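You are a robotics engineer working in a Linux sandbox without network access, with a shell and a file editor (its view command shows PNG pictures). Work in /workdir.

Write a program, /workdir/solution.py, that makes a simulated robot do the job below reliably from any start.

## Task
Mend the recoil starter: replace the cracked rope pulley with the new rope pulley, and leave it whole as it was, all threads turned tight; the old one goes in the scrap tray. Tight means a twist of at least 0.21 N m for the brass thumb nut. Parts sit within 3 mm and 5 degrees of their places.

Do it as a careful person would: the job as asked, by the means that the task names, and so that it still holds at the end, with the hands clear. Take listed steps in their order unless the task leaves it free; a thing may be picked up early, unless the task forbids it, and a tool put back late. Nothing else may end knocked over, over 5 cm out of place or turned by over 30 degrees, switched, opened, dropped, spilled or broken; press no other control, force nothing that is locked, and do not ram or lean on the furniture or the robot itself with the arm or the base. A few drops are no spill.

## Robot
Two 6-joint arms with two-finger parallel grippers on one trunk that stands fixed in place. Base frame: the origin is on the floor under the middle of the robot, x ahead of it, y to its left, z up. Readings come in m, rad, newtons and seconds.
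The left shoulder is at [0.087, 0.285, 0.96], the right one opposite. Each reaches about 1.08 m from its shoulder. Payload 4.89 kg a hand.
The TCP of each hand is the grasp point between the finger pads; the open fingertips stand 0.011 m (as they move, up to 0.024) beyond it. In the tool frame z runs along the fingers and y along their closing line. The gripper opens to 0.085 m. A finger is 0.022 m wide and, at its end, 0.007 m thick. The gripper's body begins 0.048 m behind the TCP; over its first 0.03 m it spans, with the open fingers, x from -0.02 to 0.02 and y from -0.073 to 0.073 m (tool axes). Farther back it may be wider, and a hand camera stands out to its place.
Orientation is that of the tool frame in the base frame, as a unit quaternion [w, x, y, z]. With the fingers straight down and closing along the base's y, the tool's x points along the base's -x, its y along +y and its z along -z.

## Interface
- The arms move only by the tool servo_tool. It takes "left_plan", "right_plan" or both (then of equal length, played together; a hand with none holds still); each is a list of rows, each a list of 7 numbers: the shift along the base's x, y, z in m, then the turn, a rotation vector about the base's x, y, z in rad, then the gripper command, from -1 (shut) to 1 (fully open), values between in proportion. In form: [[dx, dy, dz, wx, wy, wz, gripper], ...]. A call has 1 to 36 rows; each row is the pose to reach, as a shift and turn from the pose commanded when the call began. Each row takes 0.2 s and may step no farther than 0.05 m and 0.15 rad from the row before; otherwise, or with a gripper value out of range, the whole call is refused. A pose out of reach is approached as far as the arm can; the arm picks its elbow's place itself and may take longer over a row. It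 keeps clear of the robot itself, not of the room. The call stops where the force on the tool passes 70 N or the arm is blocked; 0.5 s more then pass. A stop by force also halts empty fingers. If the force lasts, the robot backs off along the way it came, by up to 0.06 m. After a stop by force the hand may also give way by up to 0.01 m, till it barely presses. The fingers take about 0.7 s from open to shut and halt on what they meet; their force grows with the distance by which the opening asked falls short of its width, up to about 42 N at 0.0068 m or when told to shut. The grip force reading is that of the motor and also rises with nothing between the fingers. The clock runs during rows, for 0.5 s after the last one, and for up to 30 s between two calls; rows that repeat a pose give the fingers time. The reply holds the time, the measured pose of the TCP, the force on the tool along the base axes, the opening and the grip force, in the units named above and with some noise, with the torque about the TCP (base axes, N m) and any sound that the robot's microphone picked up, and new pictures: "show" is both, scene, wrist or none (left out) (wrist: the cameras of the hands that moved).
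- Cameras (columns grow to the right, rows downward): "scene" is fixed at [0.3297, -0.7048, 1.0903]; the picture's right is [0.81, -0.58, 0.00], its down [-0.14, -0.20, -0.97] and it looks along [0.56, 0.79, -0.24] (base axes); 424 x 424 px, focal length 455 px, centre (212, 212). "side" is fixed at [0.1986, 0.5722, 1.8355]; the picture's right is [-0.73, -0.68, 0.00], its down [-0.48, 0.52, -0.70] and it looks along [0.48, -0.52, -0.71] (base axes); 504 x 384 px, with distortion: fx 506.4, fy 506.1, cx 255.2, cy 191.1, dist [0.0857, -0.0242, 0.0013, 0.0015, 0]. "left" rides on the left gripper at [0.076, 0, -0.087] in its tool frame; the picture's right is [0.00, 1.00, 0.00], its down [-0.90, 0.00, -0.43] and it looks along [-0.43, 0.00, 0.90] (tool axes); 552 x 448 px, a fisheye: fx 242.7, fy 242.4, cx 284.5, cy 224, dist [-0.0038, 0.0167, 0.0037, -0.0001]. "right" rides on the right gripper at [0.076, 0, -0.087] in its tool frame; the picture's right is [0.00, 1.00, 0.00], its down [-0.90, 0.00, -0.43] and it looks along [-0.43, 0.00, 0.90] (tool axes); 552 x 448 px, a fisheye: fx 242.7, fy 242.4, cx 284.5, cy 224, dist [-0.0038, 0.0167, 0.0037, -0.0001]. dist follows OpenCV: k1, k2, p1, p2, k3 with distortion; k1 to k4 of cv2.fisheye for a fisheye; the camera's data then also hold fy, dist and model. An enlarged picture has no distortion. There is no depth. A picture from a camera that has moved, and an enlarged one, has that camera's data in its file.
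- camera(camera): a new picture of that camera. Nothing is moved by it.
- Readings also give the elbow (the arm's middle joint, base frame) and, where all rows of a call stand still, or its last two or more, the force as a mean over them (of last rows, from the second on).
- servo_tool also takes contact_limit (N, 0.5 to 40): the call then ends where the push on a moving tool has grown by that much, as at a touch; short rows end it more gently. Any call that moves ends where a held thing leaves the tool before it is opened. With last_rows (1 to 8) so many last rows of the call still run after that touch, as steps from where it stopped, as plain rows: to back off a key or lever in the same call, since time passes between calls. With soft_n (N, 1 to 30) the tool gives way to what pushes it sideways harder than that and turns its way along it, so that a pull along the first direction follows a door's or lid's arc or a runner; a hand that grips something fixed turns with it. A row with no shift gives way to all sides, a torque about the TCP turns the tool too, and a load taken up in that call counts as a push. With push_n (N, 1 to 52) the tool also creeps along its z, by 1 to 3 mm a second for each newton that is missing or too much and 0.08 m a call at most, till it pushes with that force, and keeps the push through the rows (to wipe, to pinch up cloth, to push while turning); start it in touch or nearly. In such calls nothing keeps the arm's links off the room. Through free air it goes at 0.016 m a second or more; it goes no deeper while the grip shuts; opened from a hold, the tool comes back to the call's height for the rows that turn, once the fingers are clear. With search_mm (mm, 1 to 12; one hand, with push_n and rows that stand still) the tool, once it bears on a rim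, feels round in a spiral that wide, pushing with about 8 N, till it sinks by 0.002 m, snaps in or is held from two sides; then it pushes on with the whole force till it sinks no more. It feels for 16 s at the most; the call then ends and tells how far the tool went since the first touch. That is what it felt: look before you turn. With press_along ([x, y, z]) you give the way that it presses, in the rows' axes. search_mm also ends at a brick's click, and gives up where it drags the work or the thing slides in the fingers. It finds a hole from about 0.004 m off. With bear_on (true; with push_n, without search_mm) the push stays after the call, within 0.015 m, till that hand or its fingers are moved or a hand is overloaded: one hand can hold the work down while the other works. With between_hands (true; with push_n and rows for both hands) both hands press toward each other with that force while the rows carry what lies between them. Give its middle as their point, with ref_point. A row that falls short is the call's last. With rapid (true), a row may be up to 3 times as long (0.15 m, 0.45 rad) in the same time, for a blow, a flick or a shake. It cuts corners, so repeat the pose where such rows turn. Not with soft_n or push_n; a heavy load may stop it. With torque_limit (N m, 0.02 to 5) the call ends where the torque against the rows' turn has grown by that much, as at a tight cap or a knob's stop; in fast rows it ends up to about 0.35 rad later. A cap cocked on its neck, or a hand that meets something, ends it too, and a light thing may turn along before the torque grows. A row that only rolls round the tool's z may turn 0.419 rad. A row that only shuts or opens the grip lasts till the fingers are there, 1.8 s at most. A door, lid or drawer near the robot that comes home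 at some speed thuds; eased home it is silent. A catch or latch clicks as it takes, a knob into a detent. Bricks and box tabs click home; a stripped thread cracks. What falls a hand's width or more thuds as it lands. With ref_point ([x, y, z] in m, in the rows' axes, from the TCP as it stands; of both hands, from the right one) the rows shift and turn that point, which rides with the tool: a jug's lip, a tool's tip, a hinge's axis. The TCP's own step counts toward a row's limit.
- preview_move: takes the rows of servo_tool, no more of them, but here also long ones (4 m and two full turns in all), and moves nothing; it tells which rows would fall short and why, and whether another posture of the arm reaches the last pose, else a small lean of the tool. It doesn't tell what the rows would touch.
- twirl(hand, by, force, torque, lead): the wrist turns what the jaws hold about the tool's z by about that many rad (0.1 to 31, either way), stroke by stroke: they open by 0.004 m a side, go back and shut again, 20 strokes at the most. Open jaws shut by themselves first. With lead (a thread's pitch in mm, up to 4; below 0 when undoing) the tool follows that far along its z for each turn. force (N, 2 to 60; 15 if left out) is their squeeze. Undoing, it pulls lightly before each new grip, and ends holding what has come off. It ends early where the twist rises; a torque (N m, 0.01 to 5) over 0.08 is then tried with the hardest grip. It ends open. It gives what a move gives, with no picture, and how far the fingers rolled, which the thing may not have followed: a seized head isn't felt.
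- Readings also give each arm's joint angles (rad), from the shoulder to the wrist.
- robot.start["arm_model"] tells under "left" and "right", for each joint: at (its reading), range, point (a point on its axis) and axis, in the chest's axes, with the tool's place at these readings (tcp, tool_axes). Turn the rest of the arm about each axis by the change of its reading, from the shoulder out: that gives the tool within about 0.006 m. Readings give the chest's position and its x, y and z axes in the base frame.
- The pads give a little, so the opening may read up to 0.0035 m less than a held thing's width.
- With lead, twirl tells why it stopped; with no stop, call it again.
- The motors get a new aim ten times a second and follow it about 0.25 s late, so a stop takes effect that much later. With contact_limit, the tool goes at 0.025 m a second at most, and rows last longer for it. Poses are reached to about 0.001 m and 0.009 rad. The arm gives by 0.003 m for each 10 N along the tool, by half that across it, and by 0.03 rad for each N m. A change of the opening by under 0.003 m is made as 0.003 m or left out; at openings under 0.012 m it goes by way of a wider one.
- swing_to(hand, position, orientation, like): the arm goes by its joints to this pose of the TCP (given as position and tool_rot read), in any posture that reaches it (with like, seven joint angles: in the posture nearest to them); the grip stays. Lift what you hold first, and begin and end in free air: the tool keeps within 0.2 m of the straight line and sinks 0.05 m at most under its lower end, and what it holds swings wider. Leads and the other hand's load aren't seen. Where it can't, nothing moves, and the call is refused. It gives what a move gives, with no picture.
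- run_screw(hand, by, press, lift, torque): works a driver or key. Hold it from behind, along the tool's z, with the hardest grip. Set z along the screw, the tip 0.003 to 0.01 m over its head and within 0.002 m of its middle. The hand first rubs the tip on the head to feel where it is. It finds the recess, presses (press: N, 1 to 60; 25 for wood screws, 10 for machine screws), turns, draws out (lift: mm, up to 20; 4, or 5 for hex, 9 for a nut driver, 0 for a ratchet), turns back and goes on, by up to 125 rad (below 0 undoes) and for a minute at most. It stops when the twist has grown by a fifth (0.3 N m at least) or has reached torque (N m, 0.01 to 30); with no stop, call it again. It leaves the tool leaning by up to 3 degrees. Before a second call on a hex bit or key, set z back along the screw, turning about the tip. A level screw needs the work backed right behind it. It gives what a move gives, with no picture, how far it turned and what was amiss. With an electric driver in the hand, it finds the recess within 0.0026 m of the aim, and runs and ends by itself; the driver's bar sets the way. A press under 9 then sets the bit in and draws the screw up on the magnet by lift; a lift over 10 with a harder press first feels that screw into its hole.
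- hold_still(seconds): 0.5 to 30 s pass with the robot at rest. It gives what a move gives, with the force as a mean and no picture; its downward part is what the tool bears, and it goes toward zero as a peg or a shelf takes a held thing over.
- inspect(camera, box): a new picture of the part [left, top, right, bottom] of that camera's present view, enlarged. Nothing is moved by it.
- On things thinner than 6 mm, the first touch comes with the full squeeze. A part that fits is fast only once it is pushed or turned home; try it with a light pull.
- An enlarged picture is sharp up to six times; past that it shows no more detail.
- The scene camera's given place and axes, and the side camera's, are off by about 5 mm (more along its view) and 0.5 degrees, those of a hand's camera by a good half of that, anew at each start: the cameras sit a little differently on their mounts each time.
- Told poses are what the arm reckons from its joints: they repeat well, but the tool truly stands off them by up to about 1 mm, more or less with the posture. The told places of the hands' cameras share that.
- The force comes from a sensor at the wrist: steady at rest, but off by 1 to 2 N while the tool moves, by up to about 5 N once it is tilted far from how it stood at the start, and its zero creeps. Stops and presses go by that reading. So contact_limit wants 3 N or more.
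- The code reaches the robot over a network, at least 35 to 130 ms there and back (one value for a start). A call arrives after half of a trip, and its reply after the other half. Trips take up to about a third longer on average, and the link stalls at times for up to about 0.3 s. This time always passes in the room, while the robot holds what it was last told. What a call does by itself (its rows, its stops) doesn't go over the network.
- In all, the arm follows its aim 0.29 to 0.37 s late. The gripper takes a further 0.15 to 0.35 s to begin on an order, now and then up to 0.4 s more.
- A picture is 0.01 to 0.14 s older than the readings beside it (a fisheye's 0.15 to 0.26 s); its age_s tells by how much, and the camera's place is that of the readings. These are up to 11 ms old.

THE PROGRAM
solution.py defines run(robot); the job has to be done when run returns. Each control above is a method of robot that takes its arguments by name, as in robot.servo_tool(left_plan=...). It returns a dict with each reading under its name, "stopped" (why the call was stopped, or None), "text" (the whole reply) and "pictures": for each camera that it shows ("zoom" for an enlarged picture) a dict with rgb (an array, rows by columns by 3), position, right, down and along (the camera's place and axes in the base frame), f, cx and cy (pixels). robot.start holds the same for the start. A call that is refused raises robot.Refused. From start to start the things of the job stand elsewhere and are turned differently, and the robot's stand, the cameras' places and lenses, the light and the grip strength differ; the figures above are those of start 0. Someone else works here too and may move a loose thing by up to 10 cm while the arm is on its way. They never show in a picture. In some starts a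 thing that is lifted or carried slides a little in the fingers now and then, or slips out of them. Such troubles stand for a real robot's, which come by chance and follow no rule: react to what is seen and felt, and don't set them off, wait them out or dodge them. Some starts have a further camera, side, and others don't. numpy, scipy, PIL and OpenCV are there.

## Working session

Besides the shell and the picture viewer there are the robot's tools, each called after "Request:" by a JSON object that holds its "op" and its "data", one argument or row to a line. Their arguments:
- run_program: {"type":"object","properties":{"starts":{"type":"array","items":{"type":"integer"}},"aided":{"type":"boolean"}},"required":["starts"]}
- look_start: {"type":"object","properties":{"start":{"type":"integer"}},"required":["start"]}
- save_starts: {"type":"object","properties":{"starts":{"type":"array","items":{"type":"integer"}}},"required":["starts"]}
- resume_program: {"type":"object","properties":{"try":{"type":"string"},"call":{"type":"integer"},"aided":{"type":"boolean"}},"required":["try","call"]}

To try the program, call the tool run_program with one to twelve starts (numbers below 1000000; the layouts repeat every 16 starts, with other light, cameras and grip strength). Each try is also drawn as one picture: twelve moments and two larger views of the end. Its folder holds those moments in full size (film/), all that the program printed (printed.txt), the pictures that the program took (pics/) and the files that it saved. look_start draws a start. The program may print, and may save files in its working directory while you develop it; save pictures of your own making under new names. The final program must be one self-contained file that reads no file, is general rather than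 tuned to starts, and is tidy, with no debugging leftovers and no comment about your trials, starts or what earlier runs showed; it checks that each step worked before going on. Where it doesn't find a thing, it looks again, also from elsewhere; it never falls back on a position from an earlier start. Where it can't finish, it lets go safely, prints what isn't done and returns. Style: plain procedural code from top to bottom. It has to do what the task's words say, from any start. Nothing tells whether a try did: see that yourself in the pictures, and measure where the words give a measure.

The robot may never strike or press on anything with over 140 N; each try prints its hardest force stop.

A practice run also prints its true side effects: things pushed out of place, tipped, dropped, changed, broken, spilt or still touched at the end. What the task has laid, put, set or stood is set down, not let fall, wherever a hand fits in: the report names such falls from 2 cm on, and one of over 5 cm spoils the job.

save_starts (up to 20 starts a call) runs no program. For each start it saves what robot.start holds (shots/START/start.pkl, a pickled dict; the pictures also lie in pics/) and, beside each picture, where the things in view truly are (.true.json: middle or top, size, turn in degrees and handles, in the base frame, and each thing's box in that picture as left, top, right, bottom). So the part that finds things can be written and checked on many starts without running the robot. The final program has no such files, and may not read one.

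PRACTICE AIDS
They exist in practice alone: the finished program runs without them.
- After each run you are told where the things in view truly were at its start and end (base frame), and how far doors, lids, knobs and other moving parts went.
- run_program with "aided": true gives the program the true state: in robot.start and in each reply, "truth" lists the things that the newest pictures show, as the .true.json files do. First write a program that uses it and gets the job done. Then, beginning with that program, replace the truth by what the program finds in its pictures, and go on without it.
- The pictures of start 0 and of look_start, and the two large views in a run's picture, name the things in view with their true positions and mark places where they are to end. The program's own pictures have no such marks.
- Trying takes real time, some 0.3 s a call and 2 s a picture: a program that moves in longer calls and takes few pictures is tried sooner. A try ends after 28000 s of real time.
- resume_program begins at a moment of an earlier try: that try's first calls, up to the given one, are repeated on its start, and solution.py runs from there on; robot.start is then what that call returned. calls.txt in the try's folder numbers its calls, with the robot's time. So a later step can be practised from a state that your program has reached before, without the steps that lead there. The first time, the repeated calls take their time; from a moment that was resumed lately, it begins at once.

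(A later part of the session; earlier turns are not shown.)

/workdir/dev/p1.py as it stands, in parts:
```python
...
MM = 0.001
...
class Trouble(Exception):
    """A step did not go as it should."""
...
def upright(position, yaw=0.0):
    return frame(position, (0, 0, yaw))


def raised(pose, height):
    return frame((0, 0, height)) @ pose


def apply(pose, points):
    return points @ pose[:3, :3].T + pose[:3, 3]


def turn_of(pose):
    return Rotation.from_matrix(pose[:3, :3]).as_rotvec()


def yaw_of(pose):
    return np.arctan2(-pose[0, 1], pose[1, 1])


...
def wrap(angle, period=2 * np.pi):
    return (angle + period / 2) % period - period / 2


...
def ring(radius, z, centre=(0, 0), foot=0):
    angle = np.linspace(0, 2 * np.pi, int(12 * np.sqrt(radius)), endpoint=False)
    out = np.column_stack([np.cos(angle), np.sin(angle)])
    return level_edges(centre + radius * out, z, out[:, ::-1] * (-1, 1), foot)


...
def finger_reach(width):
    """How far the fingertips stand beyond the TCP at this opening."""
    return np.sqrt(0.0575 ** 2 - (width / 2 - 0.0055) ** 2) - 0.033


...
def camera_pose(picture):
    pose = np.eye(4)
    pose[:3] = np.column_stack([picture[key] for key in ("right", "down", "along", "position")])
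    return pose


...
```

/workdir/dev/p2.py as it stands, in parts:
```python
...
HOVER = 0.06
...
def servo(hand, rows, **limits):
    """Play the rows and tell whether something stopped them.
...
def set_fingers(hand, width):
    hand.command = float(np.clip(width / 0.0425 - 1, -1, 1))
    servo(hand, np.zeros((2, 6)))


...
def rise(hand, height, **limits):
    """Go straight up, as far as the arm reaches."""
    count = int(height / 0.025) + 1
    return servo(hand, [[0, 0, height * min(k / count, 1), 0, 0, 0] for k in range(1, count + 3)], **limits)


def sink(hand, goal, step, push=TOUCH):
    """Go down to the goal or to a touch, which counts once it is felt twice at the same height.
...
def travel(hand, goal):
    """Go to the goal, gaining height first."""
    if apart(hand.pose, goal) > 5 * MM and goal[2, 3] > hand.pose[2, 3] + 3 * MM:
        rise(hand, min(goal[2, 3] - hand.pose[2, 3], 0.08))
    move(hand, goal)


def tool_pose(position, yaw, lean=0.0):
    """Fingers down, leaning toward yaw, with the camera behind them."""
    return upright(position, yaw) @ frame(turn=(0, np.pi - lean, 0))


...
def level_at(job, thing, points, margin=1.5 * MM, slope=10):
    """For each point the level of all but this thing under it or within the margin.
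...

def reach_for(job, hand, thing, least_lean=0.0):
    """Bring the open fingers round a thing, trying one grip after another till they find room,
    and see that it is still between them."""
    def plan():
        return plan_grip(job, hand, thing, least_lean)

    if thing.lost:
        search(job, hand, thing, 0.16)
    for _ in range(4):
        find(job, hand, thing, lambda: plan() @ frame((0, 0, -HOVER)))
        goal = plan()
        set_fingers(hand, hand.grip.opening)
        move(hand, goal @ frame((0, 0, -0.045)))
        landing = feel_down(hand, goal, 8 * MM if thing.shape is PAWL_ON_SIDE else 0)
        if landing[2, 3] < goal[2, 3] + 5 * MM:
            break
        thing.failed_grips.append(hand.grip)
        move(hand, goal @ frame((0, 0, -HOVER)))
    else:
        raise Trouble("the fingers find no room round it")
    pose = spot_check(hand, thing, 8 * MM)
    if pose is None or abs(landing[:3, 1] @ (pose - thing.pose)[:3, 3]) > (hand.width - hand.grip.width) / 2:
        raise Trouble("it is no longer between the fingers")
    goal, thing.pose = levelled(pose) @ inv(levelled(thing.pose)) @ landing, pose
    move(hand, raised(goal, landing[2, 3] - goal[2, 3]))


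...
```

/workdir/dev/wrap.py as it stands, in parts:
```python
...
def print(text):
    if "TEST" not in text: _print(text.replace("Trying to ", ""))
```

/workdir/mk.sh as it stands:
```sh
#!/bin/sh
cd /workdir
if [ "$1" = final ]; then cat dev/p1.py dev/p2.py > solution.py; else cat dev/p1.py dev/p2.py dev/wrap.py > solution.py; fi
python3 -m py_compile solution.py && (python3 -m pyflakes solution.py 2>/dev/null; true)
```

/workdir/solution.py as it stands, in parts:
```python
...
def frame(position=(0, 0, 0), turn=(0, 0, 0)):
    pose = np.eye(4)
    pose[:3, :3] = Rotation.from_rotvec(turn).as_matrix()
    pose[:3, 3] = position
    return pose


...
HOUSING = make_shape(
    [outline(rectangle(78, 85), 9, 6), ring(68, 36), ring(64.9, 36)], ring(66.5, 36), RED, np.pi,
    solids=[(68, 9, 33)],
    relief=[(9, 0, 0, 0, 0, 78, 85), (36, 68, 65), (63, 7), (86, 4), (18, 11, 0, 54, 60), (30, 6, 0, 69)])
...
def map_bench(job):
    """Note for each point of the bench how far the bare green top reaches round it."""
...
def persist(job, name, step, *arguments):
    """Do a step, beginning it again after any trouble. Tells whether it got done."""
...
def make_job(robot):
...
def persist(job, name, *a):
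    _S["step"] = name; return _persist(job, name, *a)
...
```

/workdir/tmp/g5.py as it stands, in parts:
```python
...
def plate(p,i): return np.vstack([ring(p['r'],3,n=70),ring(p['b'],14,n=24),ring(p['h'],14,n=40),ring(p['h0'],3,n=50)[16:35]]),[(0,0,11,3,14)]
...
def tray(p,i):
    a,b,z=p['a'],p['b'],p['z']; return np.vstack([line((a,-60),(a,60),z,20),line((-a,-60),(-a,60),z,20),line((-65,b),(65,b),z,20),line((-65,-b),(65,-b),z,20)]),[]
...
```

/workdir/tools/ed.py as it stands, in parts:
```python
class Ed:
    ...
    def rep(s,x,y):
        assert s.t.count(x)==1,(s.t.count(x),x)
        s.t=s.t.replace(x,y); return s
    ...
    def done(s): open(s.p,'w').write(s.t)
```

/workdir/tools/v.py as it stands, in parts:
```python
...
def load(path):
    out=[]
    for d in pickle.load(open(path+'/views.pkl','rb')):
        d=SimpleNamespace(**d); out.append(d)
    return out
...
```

```bash
cd /workdir; sed -n 471,920p dev/p2.py
```

```text
    _, thing.pose = max(ways, key=lambda way: way[0])
    hand.hold = inv(hand.pose) @ thing.pose


def carry(job, hand, pose):
    """Lift the held thing and bring it over this pose, keeping it just clear of what is below."""
    thing, goal = hand.held, pose @ inv(hand.hold)
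    thing.mounted = False
    drop = hand.pose[2, 3] - thing.pose[2, 3] + thing.shape.radius * np.sin(tilt_of(thing.pose))

    def floor(position):
        level = level_at(job, thing, position[None], thing.shape.radius + 0.025, 1)[0]
        return max(level + 8 * MM, job.starter.pose[2, 3] + 0.018) + drop

    height = floor(hand.pose[:3, 3]) - hand.pose[2, 3]
    if height > 2 * MM and rise(hand, height, contact_limit=10):
        raise Trouble("it is caught on something")
    thing.failed_grips = []
    move(hand, raised(goal, floor(goal[:3, 3]) - goal[2, 3]), 0.015, floor)


def carrying_pose(hand, position, yaw=0.0):
    """The held thing's pose at this position, level and turned so that the tool has this yaw,
    or as near to it as the arm allows."""
    yaw -= yaw_of(inv(hand.hold))
    turn = min(np.arange(-180, 180, 5) * DEG, key=lambda turn: abs(turn) + strain(
        hand, upright(position, yaw + turn) @ inv(hand.hold), 5 * MM) / MM)
    return upright(position, yaw + turn)


def lower_onto(hand, pose, slack):
    """Lower the held thing till it stands at this pose; tell whether it does."""
    for _ in range(2):
        check_hold(hand)
        goal = pose @ inv(hand.hold)
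        sink(hand, raised(goal, slack + 4 * MM), 5 * MM)
        if 1.5 * MM < sink(hand, raised(goal, -slack - 6 * MM), 2 * MM) < 2 * slack + 6 * MM:
            return True
    return False


def release(hand, level):
    """Let go, back off and see that the thing stands at this level as it was set."""
    thing, hand.held = hand.held, None
    set_fingers(hand, hand.grip.opening)
    rise(hand, HOVER)
    thing.pose = upright((*thing.pose[:2, 3], level), yaw_of(thing.pose))
    confirm(hand, thing, 0.015)


def beside_starter(job):
    return job.starter.pose[:2, 3] + (-0.04, 0.15)


def park(job, hand, hands=()):
    """Set the held thing on the bench, on the hand's side or where all these hands reach it.
    A thing that lies is set aslant, where the wrist can come at it from every side."""
    thing = hand.held
    near = beside_starter(job) if hand is job.left and not hands else thing.pose[:2, 3] * (1, 0.5)
    place = free_spot(job, thing, hands or [hand], near, max(thing.shape.radius + 8 * MM, 0.055))
    spot = carrying_pose(hand, place, np.pi / 4 if thing.shape.tipping else 0)
    carry(job, hand, spot)
    if not lower_onto(hand, spot, 4 * MM if hand.grip.usual else 10 * MM):
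        job.obstacles.append(make_thing("obstacle", [NUT], place))
        raise Trouble("the spot on the bench is not free")
    release(hand, place[2])


def tip_over(job, hand):
    """Turn the held thing past its balance on the bench, so that it settles on its next face.
    Tells whether its hold is fit for that."""
    thing, shape = hand.held, hand.held.shape
    if not shape.tipping or not hand.grip.usual:
        return False
    goal = tool_pose((0, 0, 0), np.pi / 2, -shape.tipping[1])
    up = (goal @ hand.hold)[2, :3]
    if up[2] > np.cos(sum(shape.tipping) - 0.12) or (shape.period and up[1] > -0.8):
        return False
    place = free_spot(job, thing, [hand], beside_starter(job), 0.075, UPRIGHT_REACH - HAND_LENGTH / 2)
    carry(job, hand, carrying_pose(hand, place, np.pi / 2))
    check_hold(hand)
    points = apply(goal @ hand.hold, shape.edges[:, :3])
    goal[:3, 3] = place - (*points[:, :2].mean(axis=0), points[:, 2].min())
    travel(hand, raised(goal, 0.04))
    sink(hand, raised(goal, 8 * MM), 5 * MM)
    sink(hand, raised(goal, -6 * MM), 2 * MM)
    hand.held, thing.lost = None, True
    set_fingers(hand, hand.grip.opening)
    move(hand, tool_pose(place + (0, 0, 0.12), np.pi / 2))
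    return True


def take(job, hand, thing, least_lean=0.0):
    """Take the thing upright and by its usual width, first setting it right on the bench if need be."""
    for _ in range(8):
        reach_for(job, hand, thing, least_lean)
        if thing.shape is NUT and (thing.mounted or apart(thing.pose, job.starter.pose) < 5 * MM):
            unscrew(hand, thing)
        else:
            close_on(hand, thing, hand.grip.squeeze)
        if thing.shape is thing.shapes[0] and hand.grip.usual:
            return
        if not tip_over(job, hand):
            park(job, hand)
            thing.lost = True
    raise Trouble("it cannot be stood upright")


def hand_over(job, thing, giver):
    map_bench(job)
    take(job, giver, thing)
    park(job, giver, [giver, giver.other])


def fetch(job, thing, seat):
    """Take the thing and carry it over its seat, given in the housing's frame. Returns the seat."""
    hand, period = job.left, thing.shapes[0].period

    def seat_pose():
        pose = job.starter.pose @ seat
        turn = yaw_of(thing.pose) - yaw_of(hand.pose) - yaw_of(pose)
        return pose @ upright((0, 0, 0), turn - wrap(turn, period) if period else turn)

    if not thing.lost:
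        find_from_above(job, hand, job.starter)
    take(job, hand, thing)
    carry(job, hand, seat_pose())
    confirm(hand, job.starter, 8 * MM)
    return seat_pose()


def slide_on(hand, seat, depth):
    """Slide the held thing down its pin, whose top is depth over the seat, feeling round for it."""
    for x, y in ((0, 0), (0, 0), (1, 0), (-1, 0), (0, 1), (0, -1), (2, 0), (-2, 0)):
        check_hold(hand)
        if tilt_of(hand.held.pose) > 8 * DEG:
            raise Trouble("it has turned in the fingers")
        goal = seat @ inv(hand.hold) @ frame((0.8 * MM * x, 0.8 * MM * y, 0))
        entry = raised(goal, depth + 3 * MM)
        if hand.pose[2, 3] > entry[2, 3] + 5 * MM:
            move(hand, raised(goal, hand.pose[2, 3] - goal[2, 3]))
            sink(hand, entry, 5 * MM)
        move(hand, entry)
        if sink(hand, raised(goal, -3 * MM), 2 * MM, 5.0) < 4.5 * MM:
            return
        rise(hand, max(entry[2, 3] - hand.pose[2, 3], 2 * MM))
    raise Trouble("it does not go onto its pin")


def sits_on(thing, seat):
    off = inv(seat) @ thing.pose
    turned = abs(wrap(yaw_of(off), thing.shape.period)) if thing.shape.period else 0
    return norm(off[:3, 3]) < 2 * MM and max(tilt_of(off), turned) < 3.5 * DEG


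def leave_on(hand, seat):
    """Let go of the held thing on its seat and see that it sits there."""
    thing = hand.held
    release(hand, seat[2, 3])
    if not sits_on(thing, seat):
        raise Trouble("it does not sit on its seat")


# ---------------------------------------------------------------- the nut

PITCH = 1.25 * MM
STROKE = 2 * WRIST_RANGE
TIGHT = 0.33           # N m aimed at
TIGHT_ENOUGH = 0.25


def regrip_nut(hand, nut, stud, wrist, squeeze):
    """Let go of the nut on the stud, turn the wrist back to this angle and take the nut again.
    Returns the twist that the sensor read while the fingers were free."""
    nut.pose = upright((*stud[:2, 3], nut.pose[2, 3]))
    if hand.held:
        hand.held = None
        set_fingers(hand, 0.038)
    roll(hand, wrist - hand.wrist)
    position = grip_pose(hand, nut, hand.grip, 0)[:3, 3]
    move(hand, tool_pose(position, yaw_of(hand.pose)))
    zero = hand.twist
    close_on(hand, nut, squeeze)
    return zero


def holds_fast(hand):
    """Pull lightly to feel whether the held nut is on its thread."""
    start = hand.pose[2, 3]
    servo(hand, [[0, 0, min(k, 4) * MM, 0, 0, 0] for k in range(1, 7)], contact_limit=TOUCH + 1)
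    return hand.pose[2, 3] - start < 2 * MM


def unscrew(hand, nut):
    stud, nut.mounted = nut.pose, True
    for _ in range(12):
        regrip_nut(hand, nut, stud, -WRIST_RANGE, hand.grip.squeeze)
        roll(hand, STROKE, PITCH * STROKE / (2 * np.pi) + 0.7 * MM)
        if not holds_fast(hand):
            nut.mounted = False
            return
    raise Trouble("it does not come off")


def run_down(hand):
    """One stroke down the thread; tells whether the nut has met its seat."""
    angle = -WRIST_RANGE - hand.wrist
    return roll(hand, angle, PITCH * angle / (2 * np.pi), torque_limit=0.1)


def start_thread(job, hand, nut):
    """Set the nut on the stud and give it a first stroke. Both are measured with the wrist already
    turned back, so that the camera's errors cancel: a nut that lands off centre jolts the pawls."""
    tip = frame((0, 0, STUD_TOP))
    fetch(job, nut, tip)
    roll(hand, WRIST_RANGE - hand.wrist)
    confirm(hand, job.starter, 8 * MM)
    check_hold(hand)
    middle = apply(hand.hold, np.array([0, 0, NUT.height / 2]))
    if norm(middle[:2]) > 1.5 * MM or tilt_of(nut.pose) > 2.5 * DEG:
        raise Trouble("it sits askew in the fingers")
    goal = upright((job.starter.pose @ tip)[:3, 3], yaw_of(nut.pose)) @ inv(hand.hold)
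    move(hand, raised(goal, 4 * MM))
    sink(hand, raised(goal, -4 * MM), 2 * MM)
    servo(hand, [[0, 0, -MM, 0, 0, 0]] * 2)
    run_down(hand)
    if not holds_fast(hand):
        raise Trouble("the thread did not catch")
    nut.mounted = True


def tighten(hand, nut, stud):
    """Turn the seated nut in small steps till the twist is enough."""
    for _ in range(3):
        zero = regrip_nut(hand, nut, stud, hand.wrist + (60 if hand.wrist < 0 else -60) * DEG, 1.0)
        most = 0.0
        for _ in range(25):
            servo(hand, [[0, 0, 0, 0, 0, -0.03]] * 3)
            most = max(most, hand.twist - zero)
            if most > TIGHT:
                break
        if most > TIGHT_ENOUGH:
            print(f"The thumb nut is tightened to {most:.2f} N m.")
            return
    raise Trouble("it does not get tight")


# ---------------------------------------------------------------- the steps of the job

def survey(job):
    """Find the starter, the new pulley and the tray, and measure the cameras on the first two."""
    left, right, starter, new = job.left, job.right, job.starter, job.new
    grip = NEW_PULLEY.grips[0]

    def over_starter():
        return tool_pose(starter.pose[:3, 3] + (0, 0, 0.13), 0)

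    def over_new_pulley():
        return raised(grip_pose(right, new, grip, lean_for(right, new.pose)), HOVER)

    if not left.calibrated:
        search(job, left, starter, 0.3)
        calibrate(job, left, starter, over_starter, 0, STARTER.height)
        starter.shapes, starter.shape = [HOUSING], HOUSING
        starter.pose = upright(starter.pose[:3, 3], wrap(yaw_of(starter.pose), np.pi))
    map_bench(job)
    job.off_board = job.room
    if not right.calibrated:
        search(job, right, new, 0.3)
        calibrate(job, right, new, over_new_pulley, grip.opening, DISC_TOP)
    search(job, right, job.tray, 0.3)


def find_mounted(job, thing):
    """Measure the starter, and with it the parts that have not been taken off yet."""
    if thing.mounted:
        find_from_above(job, job.left, job.starter)
        for part in job.parts:
            if part.mounted:
                part.pose = job.starter.pose @ part.seat


def take_off(job, thing):
    find_mounted(job, thing)
    take(job, job.left, thing)
    park(job, job.left)


def scrap_old_pulley(job):
    old, tray, hand = job.old, job.tray, job.left
    find_mounted(job, old)
    if lean_for(hand, tray.pose) > max(0.35, lean_for(job.right, tray.pose)):
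        hand = job.right
    if lean_for(hand, old.pose) > 0.35 or (hand is job.right and apart(old.pose, job.starter.pose) < 0.1):
        hand_over(job, old, hand.other)
    if not old.lost:
        find_from_above(job, hand, tray)
    take(job, hand, old, lean_for(hand, tray.pose))
    carry(job, hand, carrying_pose(hand, tray.pose[:3, 3]))
    confirm(hand, tray, 0.012)
    floor = carrying_pose(hand, tray.pose[:3, 3] + (0, 0, TRAY_FLOOR))
    if not lower_onto(hand, floor, 5 * MM):
        raise Trouble("it does not reach the tray's floor")
    release(hand, floor[2, 3])
    confirm(hand, tray, 0.012)
    if apart(tray.pose, old.pose) > 0.025:
        raise Trouble("it is not in the tray")


def fit_new_pulley(job):
    hand, new = job.left, job.new
    if lean_for(hand, new.pose) > 0:
        hand_over(job, new, job.right)
    seat = fetch(job, new, PULLEY_SEAT)
    slide_on(hand, seat, PLATE_SEAT[2, 3] - PULLEY_SEAT[2, 3])
    leave_on(hand, seat)


def pawl_seat(job, pawl):
    """Measure the new pulley in the housing. Returns the pawl's seat on it."""
    job.new.pose = job.starter.pose @ PULLEY_SEAT
    confirm(job.left, job.new, 5 * MM)
    return job.new.pose @ inv(PULLEY_SEAT) @ pawl.seat


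def fit_pawl(job, pawl):
    fetch(job, pawl, pawl.seat)
    seat = pawl_seat(job, pawl)
    slide_on(job.left, seat, 9 * MM)
    leave_on(job.left, seat)


def fit_plate(job):
    """Before the plate hides them, see that nothing has knocked the pawls off their seats."""
    hand, plate = job.left, job.plate
    if plate.lost or apart(plate.pose, job.starter.pose) < 0.1:
        take_off(job, plate)
    for pawl in job.pawls:
        find_from_above(job, hand, job.starter)
        pose = spot_check(hand, pawl, 0.015)
        pawl.pose, pawl.lost = (pawl.pose, True) if pose is None else (pose, False)
        if pawl.lost or not sits_on(pawl, pawl_seat(job, pawl)):
            fit_pawl(job, pawl)
    seat = fetch(job, plate, PLATE_SEAT)
    slide_on(hand, seat, STUD_TOP - PLATE_SEAT[2, 3])
    leave_on(hand, seat)


def fit_nut(job):
    hand, nut = job.left, job.nut
    if nut.mounted:
        find_from_above(job, hand, job.starter)
        reach_for(job, hand, nut)
    else:
        start_thread(job, hand, nut)
    seat = job.starter.pose @ NUT_SEAT
    for _ in range(12):
        regrip_nut(hand, nut, seat, WRIST_RANGE, 5.5 * MM)
        if run_down(hand) and nut.pose[2, 3] < seat[2, 3] + 4 * MM:
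            break
    else:
        raise Trouble("it does not run down to its seat")
    tighten(hand, nut, seat)
    leave_on(hand, seat)


def free_hand(job, hand):
    """Set down whatever the hand holds and get the hand up."""
    for _ in range(2):
        if hand.held and not hand.held.mounted:
            attempt(job, "set it down", park, hand)
    if hand.held and not hand.held.mounted:
        sink(hand, raised(hand.pose, -0.15), 5 * MM)
        hand.held.lost = True
    hand.held = None
    if hand.pose[2, 3] < job.starter.pose[2, 3] + 0.125:
        set_fingers(hand, max(hand.width + 0.012, 0.04))
        rise(hand, job.starter.pose[2, 3] + 0.13 - hand.pose[2, 3])


def attempt(job, name, step, *arguments):
    """Do a step and tell whether it went well."""
    try:
        step(job, *arguments)
        return True
    except (Trouble, job.robot.Refused) as trouble:
        print(f"Trying to {name}: {trouble}.")
        return False


def persist(job, name, step, *arguments):
    """Do a step, beginning it again after any trouble. Tells whether it got done."""
    for _ in range(8):
        if attempt(job, name, step, *arguments):
            return True
        for hand in (job.left, job.right):
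            attempt(job, f"free the {hand.name} hand", free_hand, hand)
    return False


def make_job(robot):
    job = SimpleNamespace(robot=robot, left=make_hand(robot, "left"), right=make_hand(robot, "right"),
                          obstacles=[])
    job.left.other, job.right.other = job.right, job.left
    ahead = np.array([0.85, 0, 0.75])
    job.starter = make_thing("starter", [STARTER], ahead + (0, 0.2, 0))
    job.tray = make_thing("scrap tray", [TRAY], ahead + (0, -0.1, 0))
    job.new = make_thing("new pulley", [NEW_PULLEY], ahead + (0, -0.15, 0))
    job.old = make_thing("cracked pulley", [OLD_PULLEY], seat=PULLEY_SEAT)
    job.nut = make_thing("thumb nut", [NUT, NUT_ON_SIDE, NUT_UPSIDE_DOWN], seat=NUT_SEAT)
    job.plate = make_thing("friction plate", [PLATE, PLATE_UPSIDE_DOWN], seat=PLATE_SEAT)
    job.pawls = [make_thing(f"{name} pawl", [PAWL, PAWL_ON_SIDE, PAWL_UPSIDE_DOWN], seat=PULLEY_SEAT @ seat)
                 for name, seat in zip(("near", "far"), PAWL_SEATS)]
    job.parts = [job.new, job.old, job.nut, job.plate, *job.pawls]
    return job


def run(robot):
    job = make_job(robot)
    steps = [("find the parts", survey),
             *[(f"take off the {part.name}", take_off, part) for part in (job.nut, job.plate, *job.pawls)],
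             ("lay the cracked pulley in the tray", scrap_old_pulley),
             ("fit the new pulley", fit_new_pulley),
             *[(f"fit the {pawl.name}", fit_pawl, pawl) for pawl in job.pawls],
             ("fit the friction plate", fit_plate),
             ("fit and tighten the thumb nut", fit_nut)]
    while steps and persist(job, *steps[0]):
        steps.pop(0)
    for hand in (job.left, job.right):
        persist(job, "withdraw", lambda job: withdraw(hand))
    print("Not done: " + "; ".join(step[0] for step in steps) if steps else "The starter is mended.")
```

```bash
cd /workdir; ls runs/054_start65 | head; ls runs/054_start65/pics | tail -5; grep -n "TROUBLE\|DROP\|drop" runs/054_start65/log.txt | head -30; cat tools/vv.py; cat dev/wrap.py
```

```text
calls.txt
film
film.png
log.txt
pics
printed.txt
solution.py
views.pkl
483_zoom.png
491_zoom.json
491_zoom.png
499_zoom.json
499_zoom.png
57: 54   96.8   ! TROUBLE calibrate the views of the new pulley disagree
220:185  348.9    !! INJECTED DROP near pawl row 6 of 16
222:187  353.7    ! TROUBLE carry TEST
223:187  353.7   ! TROUBLE park TEST
279:225  425.3    ! TROUBLE reach_for the fingers find no room round it
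280:225  425.3   ! TROUBLE take the fingers find no room round it
337:264  502.6    ! TROUBLE reach_for the fingers find no room round it
338:264  502.6   ! TROUBLE take the fingers find no room round it
393:301  574.4    ! TROUBLE reach_for the fingers find no room round it
394:301  574.4   ! TROUBLE take the fingers find no room round it
450:339  647.0    ! TROUBLE reach_for the fingers find no room round it
451:339  647.0   ! TROUBLE take the fingers find no room round it
507:377  717.2    ! TROUBLE reach_for the fingers find no room round it
508:377  717.2   ! TROUBLE take the fingers find no room round it
564:415  786.0    ! TROUBLE reach_for the fingers find no room round it
565:415  786.0   ! TROUBLE take the fingers find no room round it
621:453  855.6    ! TROUBLE reach_for the fingers find no room round it
622:453  855.6   ! TROUBLE take the fingers find no room round it
import sys; sys.path[:0]=['dev','tools']
from v import *
ims=[]
for a in sys.argv[2:]:
    s,ns=a.split(':'); D=load('runs/%s_start%s'%(sys.argv[1],s))
    for n in map(int,ns.split(',')):
        for d in [d for d in D if d.n==n][:1]:
            v=mkview(d); sh=getattr(p1,d.shape); sc=500/v.image.shape[1]
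            im=draw(v,sh,d.pose if d.pose is not None else d.guess,sc,col=(0,255,0) if d.pose is not None else (0,0,255))
            cv2.putText(im,'s%s %d %s'%(s,d.n,d.shape),(5,18),0,0.55,(255,255,0),1); ims.append(im)
sheet(ims,min(len(ims),3),500,'/tmp/v.png')


# ======================= development logging (not part of the final file)
import pickle as _pk, time as _time, traceback as _tb, os as _os
_LOG = open("log.txt", "w"); _S = dict(t=0, n=0, truth=None, depth=0, views=0); _VIEWS = []
def _p(*a):
    _LOG.write("%3d %6.1f %s" % (_S["n"], _S["t"], " " * _S["depth"]) + " ".join(map(str, a)) + "\n"); _LOG.flush()
def _show(T):
    return "None" if T is None else "(%.1f %.1f %.1f y%.1f t%.1f)" % (*(T[:3, 3] * 1000), yaw_of(T) / DEG, min(tilt_of(T), np.pi - tilt_of(T)) / DEG)
def _name(shape):
    return [k for k, v in globals().items() if v is shape][0]
_TN = dict(NUT_ON_SIDE="brass thumb nut", NUT_UPSIDE_DOWN="brass thumb nut", PLATE_UPSIDE_DOWN="friction plate", PAWL_ON_SIDE="pawl", PAWL_UPSIDE_DOWN="pawl", NUT="brass thumb nut", PLATE="friction plate", PAWL="pawl", OLD_PULLEY="cracked rope pulley", NEW_PULLEY="new rope pulley", TRAY="scrap tray", HOUSING="starter housing", STARTER="starter housing")
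class _Spy:
    def __init__(self, robot): self._r = robot
    def __getattr__(self, k):
        f = getattr(self._r, k)
        if k in ("start", "Refused"): return f
        def g(**kw):
            reply = f(**kw); _S["n"] += 1; _S["t"] = reply.get("time_s", _S["t"]); _S["reply"] = reply
            if reply.get("truth"): _S["truth"] = reply["truth"]
            return reply
        return g
_servo = servo
def servo(hand, rows, **limits):
    try:
        if _S.get("drop") and hand.held and _S["drop"][0] <= _S["leg"] and not (len(rows) and np.any(rows[-1][3:]) and not np.any(rows[-1][:3])):
            k = int(_S["drop"][1] * (len(rows) - 2)) + 1; _S["drop"] = None
            _p("!! INJECTED DROP", hand.held.name, "row", k, "of", len(rows))
            plan = [[*map(float, r), min(hand.command + 0.45, 1) if i >= k - 2 else hand.command] for i, r in enumerate((rows + [rows[-1]] * 3)[:k + 3][:36])]
            read(hand, hand.robot.servo_tool(**{hand.name + "_plan": plan})); hand.aim = hand.pose; hand.command = plan[-1][-1]
            hand.robot.hold_still(seconds=1.5); thing = hand.held; thing.pose = hand.pose @ hand.hold; hand.held, thing.lost = None, True
            raise Trouble("TEST")
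        _S["leg"] = _S.get("leg", 0) + 1
        return _servo(hand, rows, **limits)
    finally:
        r = _S["reply"]
        _p(".", hand.name[0], _show(hand.pose), "w%.1f" % (hand.width * 1000), "F", r.get(hand.name + "_force"), "Tz", hand.twist, "j%.2f" % hand.wrist, limits or "", (r.get("stopped") or "")[:110],
           [l for l in r["text"].split("\n") if "sound" in l or "heard" in l] or "")
_mv = make_view
def make_view(hand, picture):
    v = _mv(hand, picture); v.n = _S["n"]; v.truth = _S["truth"]; return v
_locate = locate
def locate(view, shape, guess, spread):
    pose = _locate(view, shape, guess, spread); name = _name(shape)
    if _S.get("quiet"): return pose
    tr = [t for t in view.truth or [] if t["name"] == _TN.get(name)]
    ref = guess if pose is None else pose
    tr = min(tr, key=lambda t: norm(np.array(t["centre"][:2]) - ref[:2, 3])) if tr else None
    _p("locate", name, "guess", _show(guess), "->", _show(pose), "s%.2f" % (score(view, shape, pose) if pose is not None else 0),
       "true (%.0f %.0f %.0f y%.0f t%.0f)" % (tr["centre"][0] * 1000, tr["centre"][1] * 1000, tr["foot_top_z"][0] * 1000, tr["yaw"], tr["tilt"]) if tr else "")
    _VIEWS.append(dict(n=view.n, png=cv2.imencode(".png", view.lens["rgb"])[1], lens={k: v for k, v in view.lens.items() if k != "rgb"}, camera=view.camera, tool=view.tool, width=view.width,
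                       held=view.held and (_name(view.held[0]), view.held[1]), shape=name, guess=guess, spread=spread, pose=pose, truth=tr))
    return pose
def _trace(name):
    f = globals()[name]
    def g(*a, **k):
        _p(">", name, *[getattr(x, "name", x if isinstance(x, str) else "") for x in a]); _S["depth"] += 1
        try: return f(*a, **k)
        except Trouble as e: _p("! TROUBLE", name, e); raise
        finally: _S["depth"] -= 1
    globals()[name] = g
_DROPS = dict(nut=0.5, plate=0.4, pawl=0.8, pulley=0.3)
_carry = carry
def carry(job, hand, pose):
    name = hand.held.name; seen = _S.setdefault("seen", {}); key = (name, _S.get("step"))
    if key not in seen and _DROPS.get(name.split()[-1], 0) > _S["rng"].random():
        _S["drop"] = (1, _S["rng"].random() * 0.6) if _S["rng"].random() < 0.7 else (0, 0.99)
    seen[key] = 1; _S["leg"] = 0
    try: return _carry(job, hand, pose)
    finally: _S["drop"] = None
_persist = persist
def persist(job, name, *a):
    _S["step"] = name; return _persist(job, name, *a)
_recognise = recognise
def recognise(job, view, thing, *a):
    _S["quiet"] = True; ways = _recognise(job, view, thing, *a); _S["quiet"] = False
    tr = [t for t in view.truth or [] if t["name"] == _TN.get(_name(thing.shape))]
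    s, shape, pose = ways[0] if ways else (0, thing.shape, None)
    _p("recognise", *[_name(w[1]) + _show(w[2]) + "s%.2f" % w[0] for w in ways], "true", *["(%.0f %.0f %.0f y%.0f t%.0f)" % (t["centre"][0] * 1000, t["centre"][1] * 1000, t["foot_top_z"][0] * 1000, t["yaw"], t["tilt"]) for t in tr])
    _VIEWS.append(dict(n=view.n, png=cv2.imencode(".png", view.lens["rgb"])[1], lens={k: v for k, v in view.lens.items() if k != "rgb"}, camera=view.camera, tool=view.tool, width=view.width,
                       held=None, shape=_name(shape), guess=a[0][0][0], spread=a[0][0][1], pose=pose, truth=min(tr, key=lambda t: norm(np.array(t["centre"][:2]) - (thing.pose if pose is None else pose)[:2, 3])) if tr else None, wide=True))
    return ways
_plan = plan_grip
def plan_grip(job, hand, thing, *a):
    pose = _plan(job, hand, thing, *a); g = hand.grip
    if g is not thing.shape.grips[0] or tilt_of(thing.pose) > 6 * DEG: _p("plan", _name(thing.shape), "turn %.0f w%.0f shift %.0f" % (g.turn / DEG, g.width / MM, g.shift / MM), _show(pose))
    return pose
for _n in "persist search calibrate map_bench reach_for close_on park release hand_over slide_on tighten start_thread carry free_hand lower_onto tip_over take".split(): _trace(_n)
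_run = run
def run(robot):
    _S["rng"] = np.random.default_rng(int(abs(robot.start["left_position"][0]) * 1e4 + robot.start["pictures"]["left"]["rgb"].sum() % 1000))
    try: _run(_Spy(robot))
    except Exception: _p(_tb.format_exc()); raise
    finally: _pk.dump(_VIEWS, open("views.pkl", "wb"))
_print = print
def print(text):
    if "TEST" not in text: _print(text.replace("Trying to ", ""))
```

```bash
cd /workdir; export OMP_NUM_THREADS=1; python3 tools/vv.py 054 65:212,220; sed -n 222,400p runs/054_start65/log.txt | grep "plan \|recognise" | cut -c1-200 | uniq -f2 | head -50
```

```text
192  361.1     recognise PAWL(820.8 256.6 759.0 y-124.7 t5.4)s0.90 true (864 176 797 y28 t0) (822 257 756 y-124 t7)
194  374.0     recognise PAWL(821.8 256.5 757.0 y-124.8 t6.9)s0.91 true (864 176 797 y28 t0) (822 257 756 y-124 t7)
194  374.0    plan PAWL turn 90 w33 shift 4 (820.7 261.0 786.9 y-34.6 t6.9)
196  379.2    plan PAWL turn 90 w33 shift 4 (820.4 260.8 786.9 y-34.5 t6.9)
201  388.5    plan PAWL turn 90 w33 shift -8 (830.2 254.0 786.7 y-34.5 t6.9)
203  390.0    plan PAWL turn 90 w33 shift -8 (830.4 253.9 786.7 y-34.5 t6.9)
208  398.8    plan PAWL turn 0 w10 shift -16 (814.9 245.5 789.7 y-124.7 t6.9)
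212  403.4    plan PAWL turn 0 w10 shift -16 (814.5 245.2 788.5 y-124.7 t6.9)
217  412.7    plan PAWL turn 90 w33 shift 4 (820.1 260.5 785.7 y-34.5 t6.9)
220  415.9    plan PAWL turn 90 w33 shift 4 (820.5 260.8 787.0 y-34.5 t6.9)
230  432.8     recognise PAWL(825.0 256.4 751.4 y-126.9 t8.8)s0.94 true (864 176 797 y28 t0) (822 257 756 y-124 t7)
232  446.6     recognise PAWL(821.7 256.2 756.8 y-125.4 t8.8)s0.90 true (864 176 797 y28 t0) (822 257 756 y-124 t7)
232  446.6    plan PAWL turn 180 w10 shift 16 (815.0 246.6 790.0 y54.6 t8.8)
234  454.2    plan PAWL turn 180 w10 shift 16 (815.1 246.9 789.9 y54.7 t8.8)
239  463.7    plan PAWL turn 90 w33 shift 0 (824.1 259.7 786.5 y-35.2 t8.8)
242  466.9    plan PAWL turn 90 w33 shift 0 (823.9 258.8 786.6 y-35.4 t8.8)
247  476.1    plan PAWL turn 0 w10 shift -12 (817.2 249.2 789.4 y-125.4 t8.8)
251  480.8    plan PAWL turn 0 w10 shift 0 (822.0 256.6 787.5 y-124.7 t0.0)
256  490.1    plan PAWL turn 180 w10 shift 0 (822.0 256.6 787.5 y55.3 t0.0)
259  494.0    plan PAWL turn 180 w10 shift 0 (822.1 256.8 787.4 y55.4 t0.0)
269  510.8     recognise PAWL_UPSIDE_DOWN(829.1 257.2 745.4 y-122.7 t0.0)s0.93 true (864 176 797 y28 t0) (822 257 756 y-124 t7)
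271  524.4     recognise PAWL(821.8 256.4 756.8 y-124.8 t7.1)s0.91 true (864 176 797 y28 t0) (822 257 756 y-124 t7)
271  524.4    plan PAWL turn 90 w33 shift -4 (827.3 256.5 786.5 y-34.7 t7.1)
273  529.3    plan PAWL turn 90 w33 shift -4 (827.3 256.3 786.5 y-34.6 t7.1)
278  538.5    plan PAWL turn 90 w33 shift 8 (817.5 263.1 786.8 y-34.6 t7.1)
280  540.1    plan PAWL turn 90 w33 shift 8 (817.3 263.0 786.8 y-34.7 t7.1)
285  549.1    plan PAWL turn 0 w10 shift -12 (817.1 248.7 789.1 y-124.9 t7.1)
288  552.3    plan PAWL turn 0 w10 shift -12 (816.9 248.2 787.5 y-124.7 t7.1)
293  561.7    plan PAWL turn 180 w10 shift 12 (816.9 248.2 787.5 y55.3 t7.1)
296  565.6    plan PAWL turn 180 w10 shift 12 (817.7 249.5 787.3 y55.0 t7.1)
```

View /tmp/v.png

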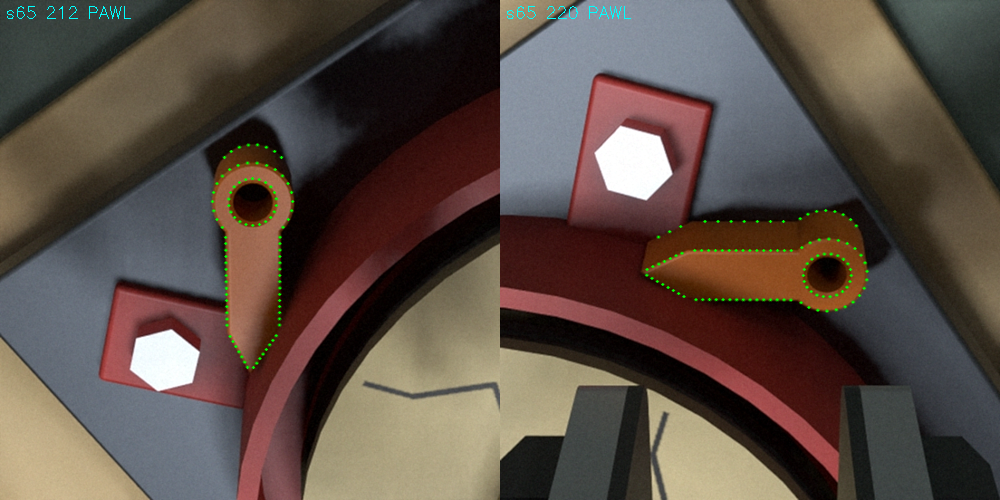

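```bash
cd /workdir; ls dev tools; cat dev/probe.py; cat tools/ed.py; sed -n 183,192p runs/054_start65/calls.txt | cut -c1-200; sed -n 1,30p runs/054_start65/log.txt | cut -c1-220
```

```text
dev:
base.py
e1.py
e2.py
e3.py
e4.py
e5.py
e6.py
final_v6.py
p1.py
p1_v1.py
p1_v2.py
p1_v3.py
p1_v4.py
p1_v5.py
p1_v6.py
p1_v7.py
p1_v8.py
p2.py
p2_v1.py
p2_v2.py
p2_v3.py
p2_v4.py
p2_v5.py
p2_v6.py
p2_v7.py
p2_v8.py
probe.py
wrap.py

tools:
col.py
ed.py
geo.py
hues.py
land.py
lb.sh
lg.sh
mont.py
nutc.py
regr.py
relo.py
side.py
slides.py
slips.py
sum.sh
t.py
tints.py
tr.sh
v.py
vis0.py
vv.py
wide.py
def run(robot):
    seen = {}
    for cam in ("left", "scene"):
        for t in robot.camera(camera=cam).get("truth") or []:
            if t["name"] in ("pawl", "new rope pulley", "friction plate", "brass thumb nut"):
                seen[t["name"], round(t["centre"][1], 3)] = (t["centre"], t["yaw"], t["tilt"])
    for k, v in seen.items(): print(k[0], *v)
    print(robot.start["left_position"], robot.start["left_force"], robot.start["left_grip_width"])
class Ed:
    def __init__(s,path): s.p=path; s.t=open(path).read()
    def rep(s,x,y):
        assert s.t.count(x)==1,(s.t.count(x),x)
        s.t=s.t.replace(x,y); return s
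    def between(s,a,b,new):
        i=s.t.index(a); j=s.t.index(b,i); s.t=s.t[:i]+new+s.t[j:]; return s
    def done(s): open(s.p,'w').write(s.t)
183 344.3 s servo_tool
184 345.9 s servo_tool
185 348.9 s servo_tool
186 351.5 s servo_tool
187 353.7 s hold_still
188 355.3 s servo_tool
189 357.1 s servo_tool
190 359.1 s servo_tool
191 361.1 s servo_tool
192 361.3 s inspect
  0    0.0 > persist  find the parts 
  0    0.0  > search  left starter 
  1    1.6   . r (691.9 -262.9 1049.6 y-0.0 t0.0) w85.1 F [0.1, 0.0, 0.0] Tz -0.01 j-0.04   
  2    4.3   . r (510.2 -419.7 1050.1 y-0.0 t0.0) w85.1 F [0.2, 0.0, 0.0] Tz 0.01 j0.30   
  3    7.1   . l (769.9 200.3 1000.1 y0.2 t11.4) w85.1 F [0.9, 0.8, 0.4] Tz -0.01 j0.13   
  4    7.1   recognise STARTER(854.4 187.4 744.2 y0.2 t0.0)s0.82 true (855 190 746 y-90 t0)
  5   14.0   . l (854.5 187.2 888.5 y0.1 t0.1) w85.1 F [0.1, 0.2, 0.3] Tz 0.01 j0.13   
  6   14.0   recognise STARTER(854.6 187.3 744.2 y0.5 t0.0)s0.88 true (855 190 746 y-90 t0)
  6   14.0  > calibrate  left starter   
  7   16.0   . l (854.3 187.4 884.6 y0.1 t0.1) w85.1 F [0.2, 0.4, 0.2] Tz 0.01 j0.13   
  8   16.0   locate STARTER guess (854.6 187.3 744.2 y0.5 t0.0) -> (854.3 187.4 744.2 y0.4 t0.0) s0.87 true (855 190 746 y-90 t0)
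  9   18.2   . l (854.4 187.5 884.7 y-80.2 t0.2) w85.1 F [0.6, 0.1, -0.1] Tz 0.03 j-1.28   
 10   19.6   . l (854.3 187.4 884.7 y-80.1 t0.2) w85.1 F [0.3, 0.1, 0.2] Tz 0.04 j-1.28   
 11   19.6   locate STARTER guess (854.3 187.4 744.2 y0.4 t0.0) -> (852.7 189.9 744.2 y0.2 t0.0) s0.88 true (855 190 746 y-90 t0)
 12   22.6   . l (854.4 187.3 884.9 y80.4 t0.1) w85.1 F [0.7, -0.2, 0.2] Tz 0.0 j1.52   
 13   24.0   . l (854.4 187.3 884.8 y80.3 t0.1) w85.1 F [0.8, 0.1, 0.0] Tz -0.01 j1.52   
 14   24.0   locate STARTER guess (854.3 187.4 744.2 y0.4 t0.0) -> (857.1 188.4 744.2 y-0.1 t0.0) s0.90 true (855 190 746 y-90 t0)
 15   26.3   . l (854.4 187.3 884.8 y-0.0 t0.1) w85.1 F [0.3, 0.2, -0.1] Tz 0.02 j0.12   
 16   27.7   . l (854.4 187.3 884.8 y0.1 t0.1) w85.1 F [0.6, 0.3, -0.2] Tz 0.02 j0.12   
 17   27.7   locate STARTER guess (854.3 187.4 744.2 y0.4 t0.0) -> (854.2 187.4 744.2 y0.3 t0.0) s0.90 true (855 190 746 y-90 t0)
 18   30.4   . l (854.4 187.3 884.7 y0.1 t0.1) w0.0 F [0.5, 0.4, -0.2] Tz 0.02 j0.12   
 19   31.9   . l (855.0 190.1 880.1 y0.1 t0.1) w0.0 F [0.1, 0.1, -0.1] Tz 0.02 j0.12   
 20   35.5   . l (854.6 189.3 861.7 y0.1 t0.1) w0.0 F [0.6, 0.5, 0.6] Tz 0.02 j0.12 {'contact_limit': 3.0} stopped in row 15 (left hand): the force on the tool changed by as much as was asked; the commanded pose now l 
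 21   36.8   . l (854.6 189.3 861.7 y0.1 t0.1) w0.0 F [0.5, 0.2, 0.6] Tz 0.02 j0.12 {'contact_limit': 3.0} stopped in row 3 (left hand): the force on the tool changed by as much as was asked; the commanded pose now li 
 22   38.5   . l (854.8 189.2 886.7 y0.1 t0.1) w0.0 F [0.3, 0.4, -0.5] Tz -0.01 j0.12   
 23   38.5  > map_bench 
 24   40.7   . l (855.0 189.1 966.8 y0.1 t0.1) w0.0 F [0.3, 0.2, -0.5] Tz 0.0 j0.12   
 25   44.6   . l (509.8 420.2 1050.1 y-0.3 t0.2) w0.0 F [0.5, 0.1, -0.1] Tz 0.02 j-0.31   
 26   48.0   . r (745.1 -160.1 995.2 y0.2 t11.5) w85.1 F [0.0, -0.4, 0.5] Tz 0.04 j-0.18   
 28   50.0   . r (744.9 -160.1 1050.4 y0.2 t11.5) w85.1 F [0.6, 0.1, -0.3] Tz 0.0 j-0.18   
```

```bash
cd /workdir; export OMP_NUM_THREADS=1
python3 - <<'E'
import sys; sys.path[:0]=['tools']
from ed import Ed
e=Ed('dev/p2.py')
e.rep('''def reach_for(job, hand, thing, least_lean=0.0):
''','''def drag_clear(job, hand, thing):
    """Press the shut fingertips on the free half of a thing that is hemmed in, and draw it out."""
    top, around = apply(thing.pose, np.array([0, 0, thing.shape.height])), ring(1, 0)[:, :3] / MM
    x, y, _ = -level_at(job, thing, top + (thing.shape.radius + 5 * MM) * around) @ around
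    away = upright(top, np.arctan2(y, x))
    goal = tool_pose(apply(away, np.array([0.011, 0, finger_reach(0)])), wrap(yaw_of(away), np.pi))
    travel(hand, raised(goal, 0.045))
    set_fingers(hand, 0)
    if MM < sink(hand, raised(goal, -6 * MM), 2 * MM) < 11 * MM:
        press = np.array([0, 0, -1.5 * MM, 0, 0, 0])
        servo(hand, [press + (*(k * 2 * MM * away[:3, 0]), 0, 0, 0) for k in range(11)], contact_limit=20)
    rise(hand, HOVER)
    thing.lost, thing.failed_grips = True, []


def reach_for(job, hand, thing, least_lean=0.0):
''')
e.rep('''    else:
        raise Trouble("the fingers find no room round it")
''','''    else:
        if not thing.mounted:
            drag_clear(job, hand, thing)
        raise Trouble("the fingers find no room round it")
''')
e.done()
E
sed -i 's/^_DROPS = .*/_DROPS = {}/; s/tip_over take"/tip_over take drag_clear"/' dev/wrap.py
python3 - <<'E'
import pickle,sys,numpy as np
sys.path[:0]=['dev']
import p1
D=pickle.load(open('runs/054_start65/views.pkl','rb'))
d=[d for d in D if d['n']==212][0]
c=np.linalg.inv(p1.camera_pose(d['lens']))@d['camera']
print(c[:3,3], p1.turn_of(c))
S=pickle.load(open('shots/0/start.pkl','rb')) if __import__('os').path.exists('shots/0/start.pkl') else None
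print(S and S['arm_model']['left']['point'][0], S and S['arm_model']['left']['axis'][-1], S and S['arm_model']['right']['axis'][-1])
E
grep -n "park \|> release\|locate NUT\|locate PLATE" runs/054_start65/log.txt | sed -n 1,30p | cut -c1-200
```

```text
[ 0.00136118  0.0005328  -0.00076371] [-0.00102618 -0.0005027  -0.00090814]
[0.06, 0.42, 0.0] [-0.0006, 0.0002, 1.0] [-0.0003, 0.0, -1.0]
106: 97  173.5    locate NUT guess (855.2 189.6 822.4 y0.1 t0.0) -> (855.2 189.3 822.4 y0.1 t0.0) s0.82 true (855 190 823 y-90 t0)
110:101  180.6    locate NUT guess (855.2 189.3 822.4 y0.1 t0.0) -> (855.1 189.4 822.4 y0.1 t0.0) s0.80 true (855 190 823 y-90 t0)
160:143  277.3  > park  left
166:147  284.8    locate NUT guess (814.9 351.2 763.6 y171.5 t0.3) -> (815.0 351.0 763.6 y171.5 t0.3) s0.72 true (815 351 764 y-104 t0)
170:150  290.5   > release left 
173:153  294.0    locate NUT guess (814.9 351.3 739.4 y172.0 t0.0) -> (814.8 351.2 739.4 y172.0 t0.0) s0.79 true (815 352 740 y-104 t0)
181:158  300.8    locate PLATE guess (855.1 189.4 808.4 y0.1 t0.0) -> (855.0 189.4 808.4 y0.1 t0.0) s0.78 true (855 190 809 y-90 t0)
185:162  307.8    locate PLATE guess (855.0 189.4 808.4 y0.1 t0.0) -> (855.2 189.5 808.4 y0.1 t0.0) s0.70 true (855 190 809 y-90 t0)
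189:164  312.2  > park  left
194:167  318.5    locate PLATE guess (882.8 363.0 763.0 y0.1 t0.0) -> (882.8 363.1 763.0 y0.1 t0.0) s0.73 true (883 363 764 y-90 t0)
198:170  324.2   > release left 
201:173  327.8    locate PLATE guess (883.3 363.1 739.4 y0.1 t0.0) -> (883.3 363.2 739.4 y0.1 t0.0) s0.78 true (883 363 740 y-90 t0)
217:184  345.9  > park  left
223:187  353.7   ! TROUBLE park TEST
```

```bash
cd /workdir; cat > dev/h.py <<'E'

def _run(robot):
    class R:
        Refused = robot.Refused
        def __getattr__(s, k): return getattr(robot, k)
    r = R(); st = dict(robot.start)
    st["pictures"] = {n: robot.camera(camera=n)["pictures"][n] for n in ("left", "right")}
    st.setdefault("arm_model", dict(left=dict(point=[[0.06, 0.42, 0]], axis=[[0, 0, 1.0]]), right=dict(point=[[0.06, -0.42, 0]], axis=[[0, 0, -1.0]])))
    r.start = st
    job = make_job(r)
    job.left.correction = frame([0.00136118, 0.0005328, -0.00076371], [-0.00102618, -0.0005027, -0.00090814])
    job.left.command = 0.0
    s = job.starter; s.shapes, s.shape, s.pose = [HOUSING], HOUSING, upright((0.8551, 0.1894, 0.7454))
    job.tray.pose = upright((0.85, -0.1, 0.74))
    for p in job.parts:
        if p.mounted: p.pose = s.pose @ p.seat
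    job.nut.pose, job.plate.pose = upright((0.8148, 0.3512, 0.7394)), upright((0.8833, 0.3632, 0.7394))
    job.nut.mounted = job.plate.mounted = job.pawls[0].mounted = False; job.pawls[0].lost = True
    map_bench(job); job.off_board = job.room
    print(str(persist(job, "pawl", take_off, job.pawls[0])))
E
./mk.sh; cat dev/h.py >> solution.py
```

```text
(no output)
```

Request:
{"op": "resume_program", "data": {
  "try": "054_start65",
  "call": 190,
  "aided": true
}}

```text
start 65: the program crashed; ended at 359 s after 0 calls; force stops 0; side effects: none; picture: runs/055_start65/film.png
truly, at the start (base frame, m): new rope pulley middle [0.81, -0.281, 0.766], turned 106.0 degrees; pawl middle [0.864, 0.176, 0.802], turned 28.0 degrees; pawl middle [0.846, 0.204, 0.802], turned -152.0 degrees; friction plate middle [0.855, 0.19, 0.816], turned -90.0 degrees; brass thumb nut middle [0.855, 0.19, 0.83], turned -90.0 degrees; cracked rope pulley middle [0.855, 0.19, 0.786], turned -90.0 degrees; scrap top [0.895, -0.051, 0.75], turned 89.0 degrees; scrap tray middle [0.895, -0.051, 0.759], turned 89.0 degrees; starter board middle [0.855, -0.01, 0.743], turned -90.0 degrees
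truly, at the end (base frame, m): new rope pulley middle [0.845, -0.209, 0.766], turned 109.0 degrees; pawl middle [0.864, 0.176, 0.802], turned 28.0 degrees; pawl middle [0.822, 0.257, 0.763], turned -124.0 degrees; friction plate middle [0.883, 0.363, 0.747], turned -90.0 degrees; brass thumb nut middle [0.815, 0.352, 0.747], turned -104.0 degrees; cracked rope pulley middle [0.855, 0.19, 0.786], turned -90.0 degrees; scrap top [0.895, -0.051, 0.75], turned 89.0 degrees; starter housing middle [0.855, 0.19, 0.789], turned -90.0 degrees; starter board middle [0.855, -0.01, 0.743], turned -90.0 degrees; scrap tray middle [0.895, -0.051, 0.759], turned 89.0 degrees
Traceback (most recent call last):
  File "solution.py", line 1488, in run
    _S["rng"] = np.random.default_rng(int(abs(robot.start["left_position"][0]) * 1e4 + robot.start["pictures"]["left"]["rgb"].sum() % 1000))
                                                                                       ~~~~~~~~~~~~~~~~~~~~~~~^^^^^^^^
KeyError: 'left'
```

```bash
cd /workdir; sed -i 's/ + robot.start\["pictures"\]\["left"\]\["rgb"\].sum() % 1000))/ + sum(p["rgb"].sum() % 1000 for p in robot.start.get("pictures", {}).values())))/' dev/wrap.py; ./mk.sh; cat dev/h.py >> solution.py
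```

```text
(no output)
```

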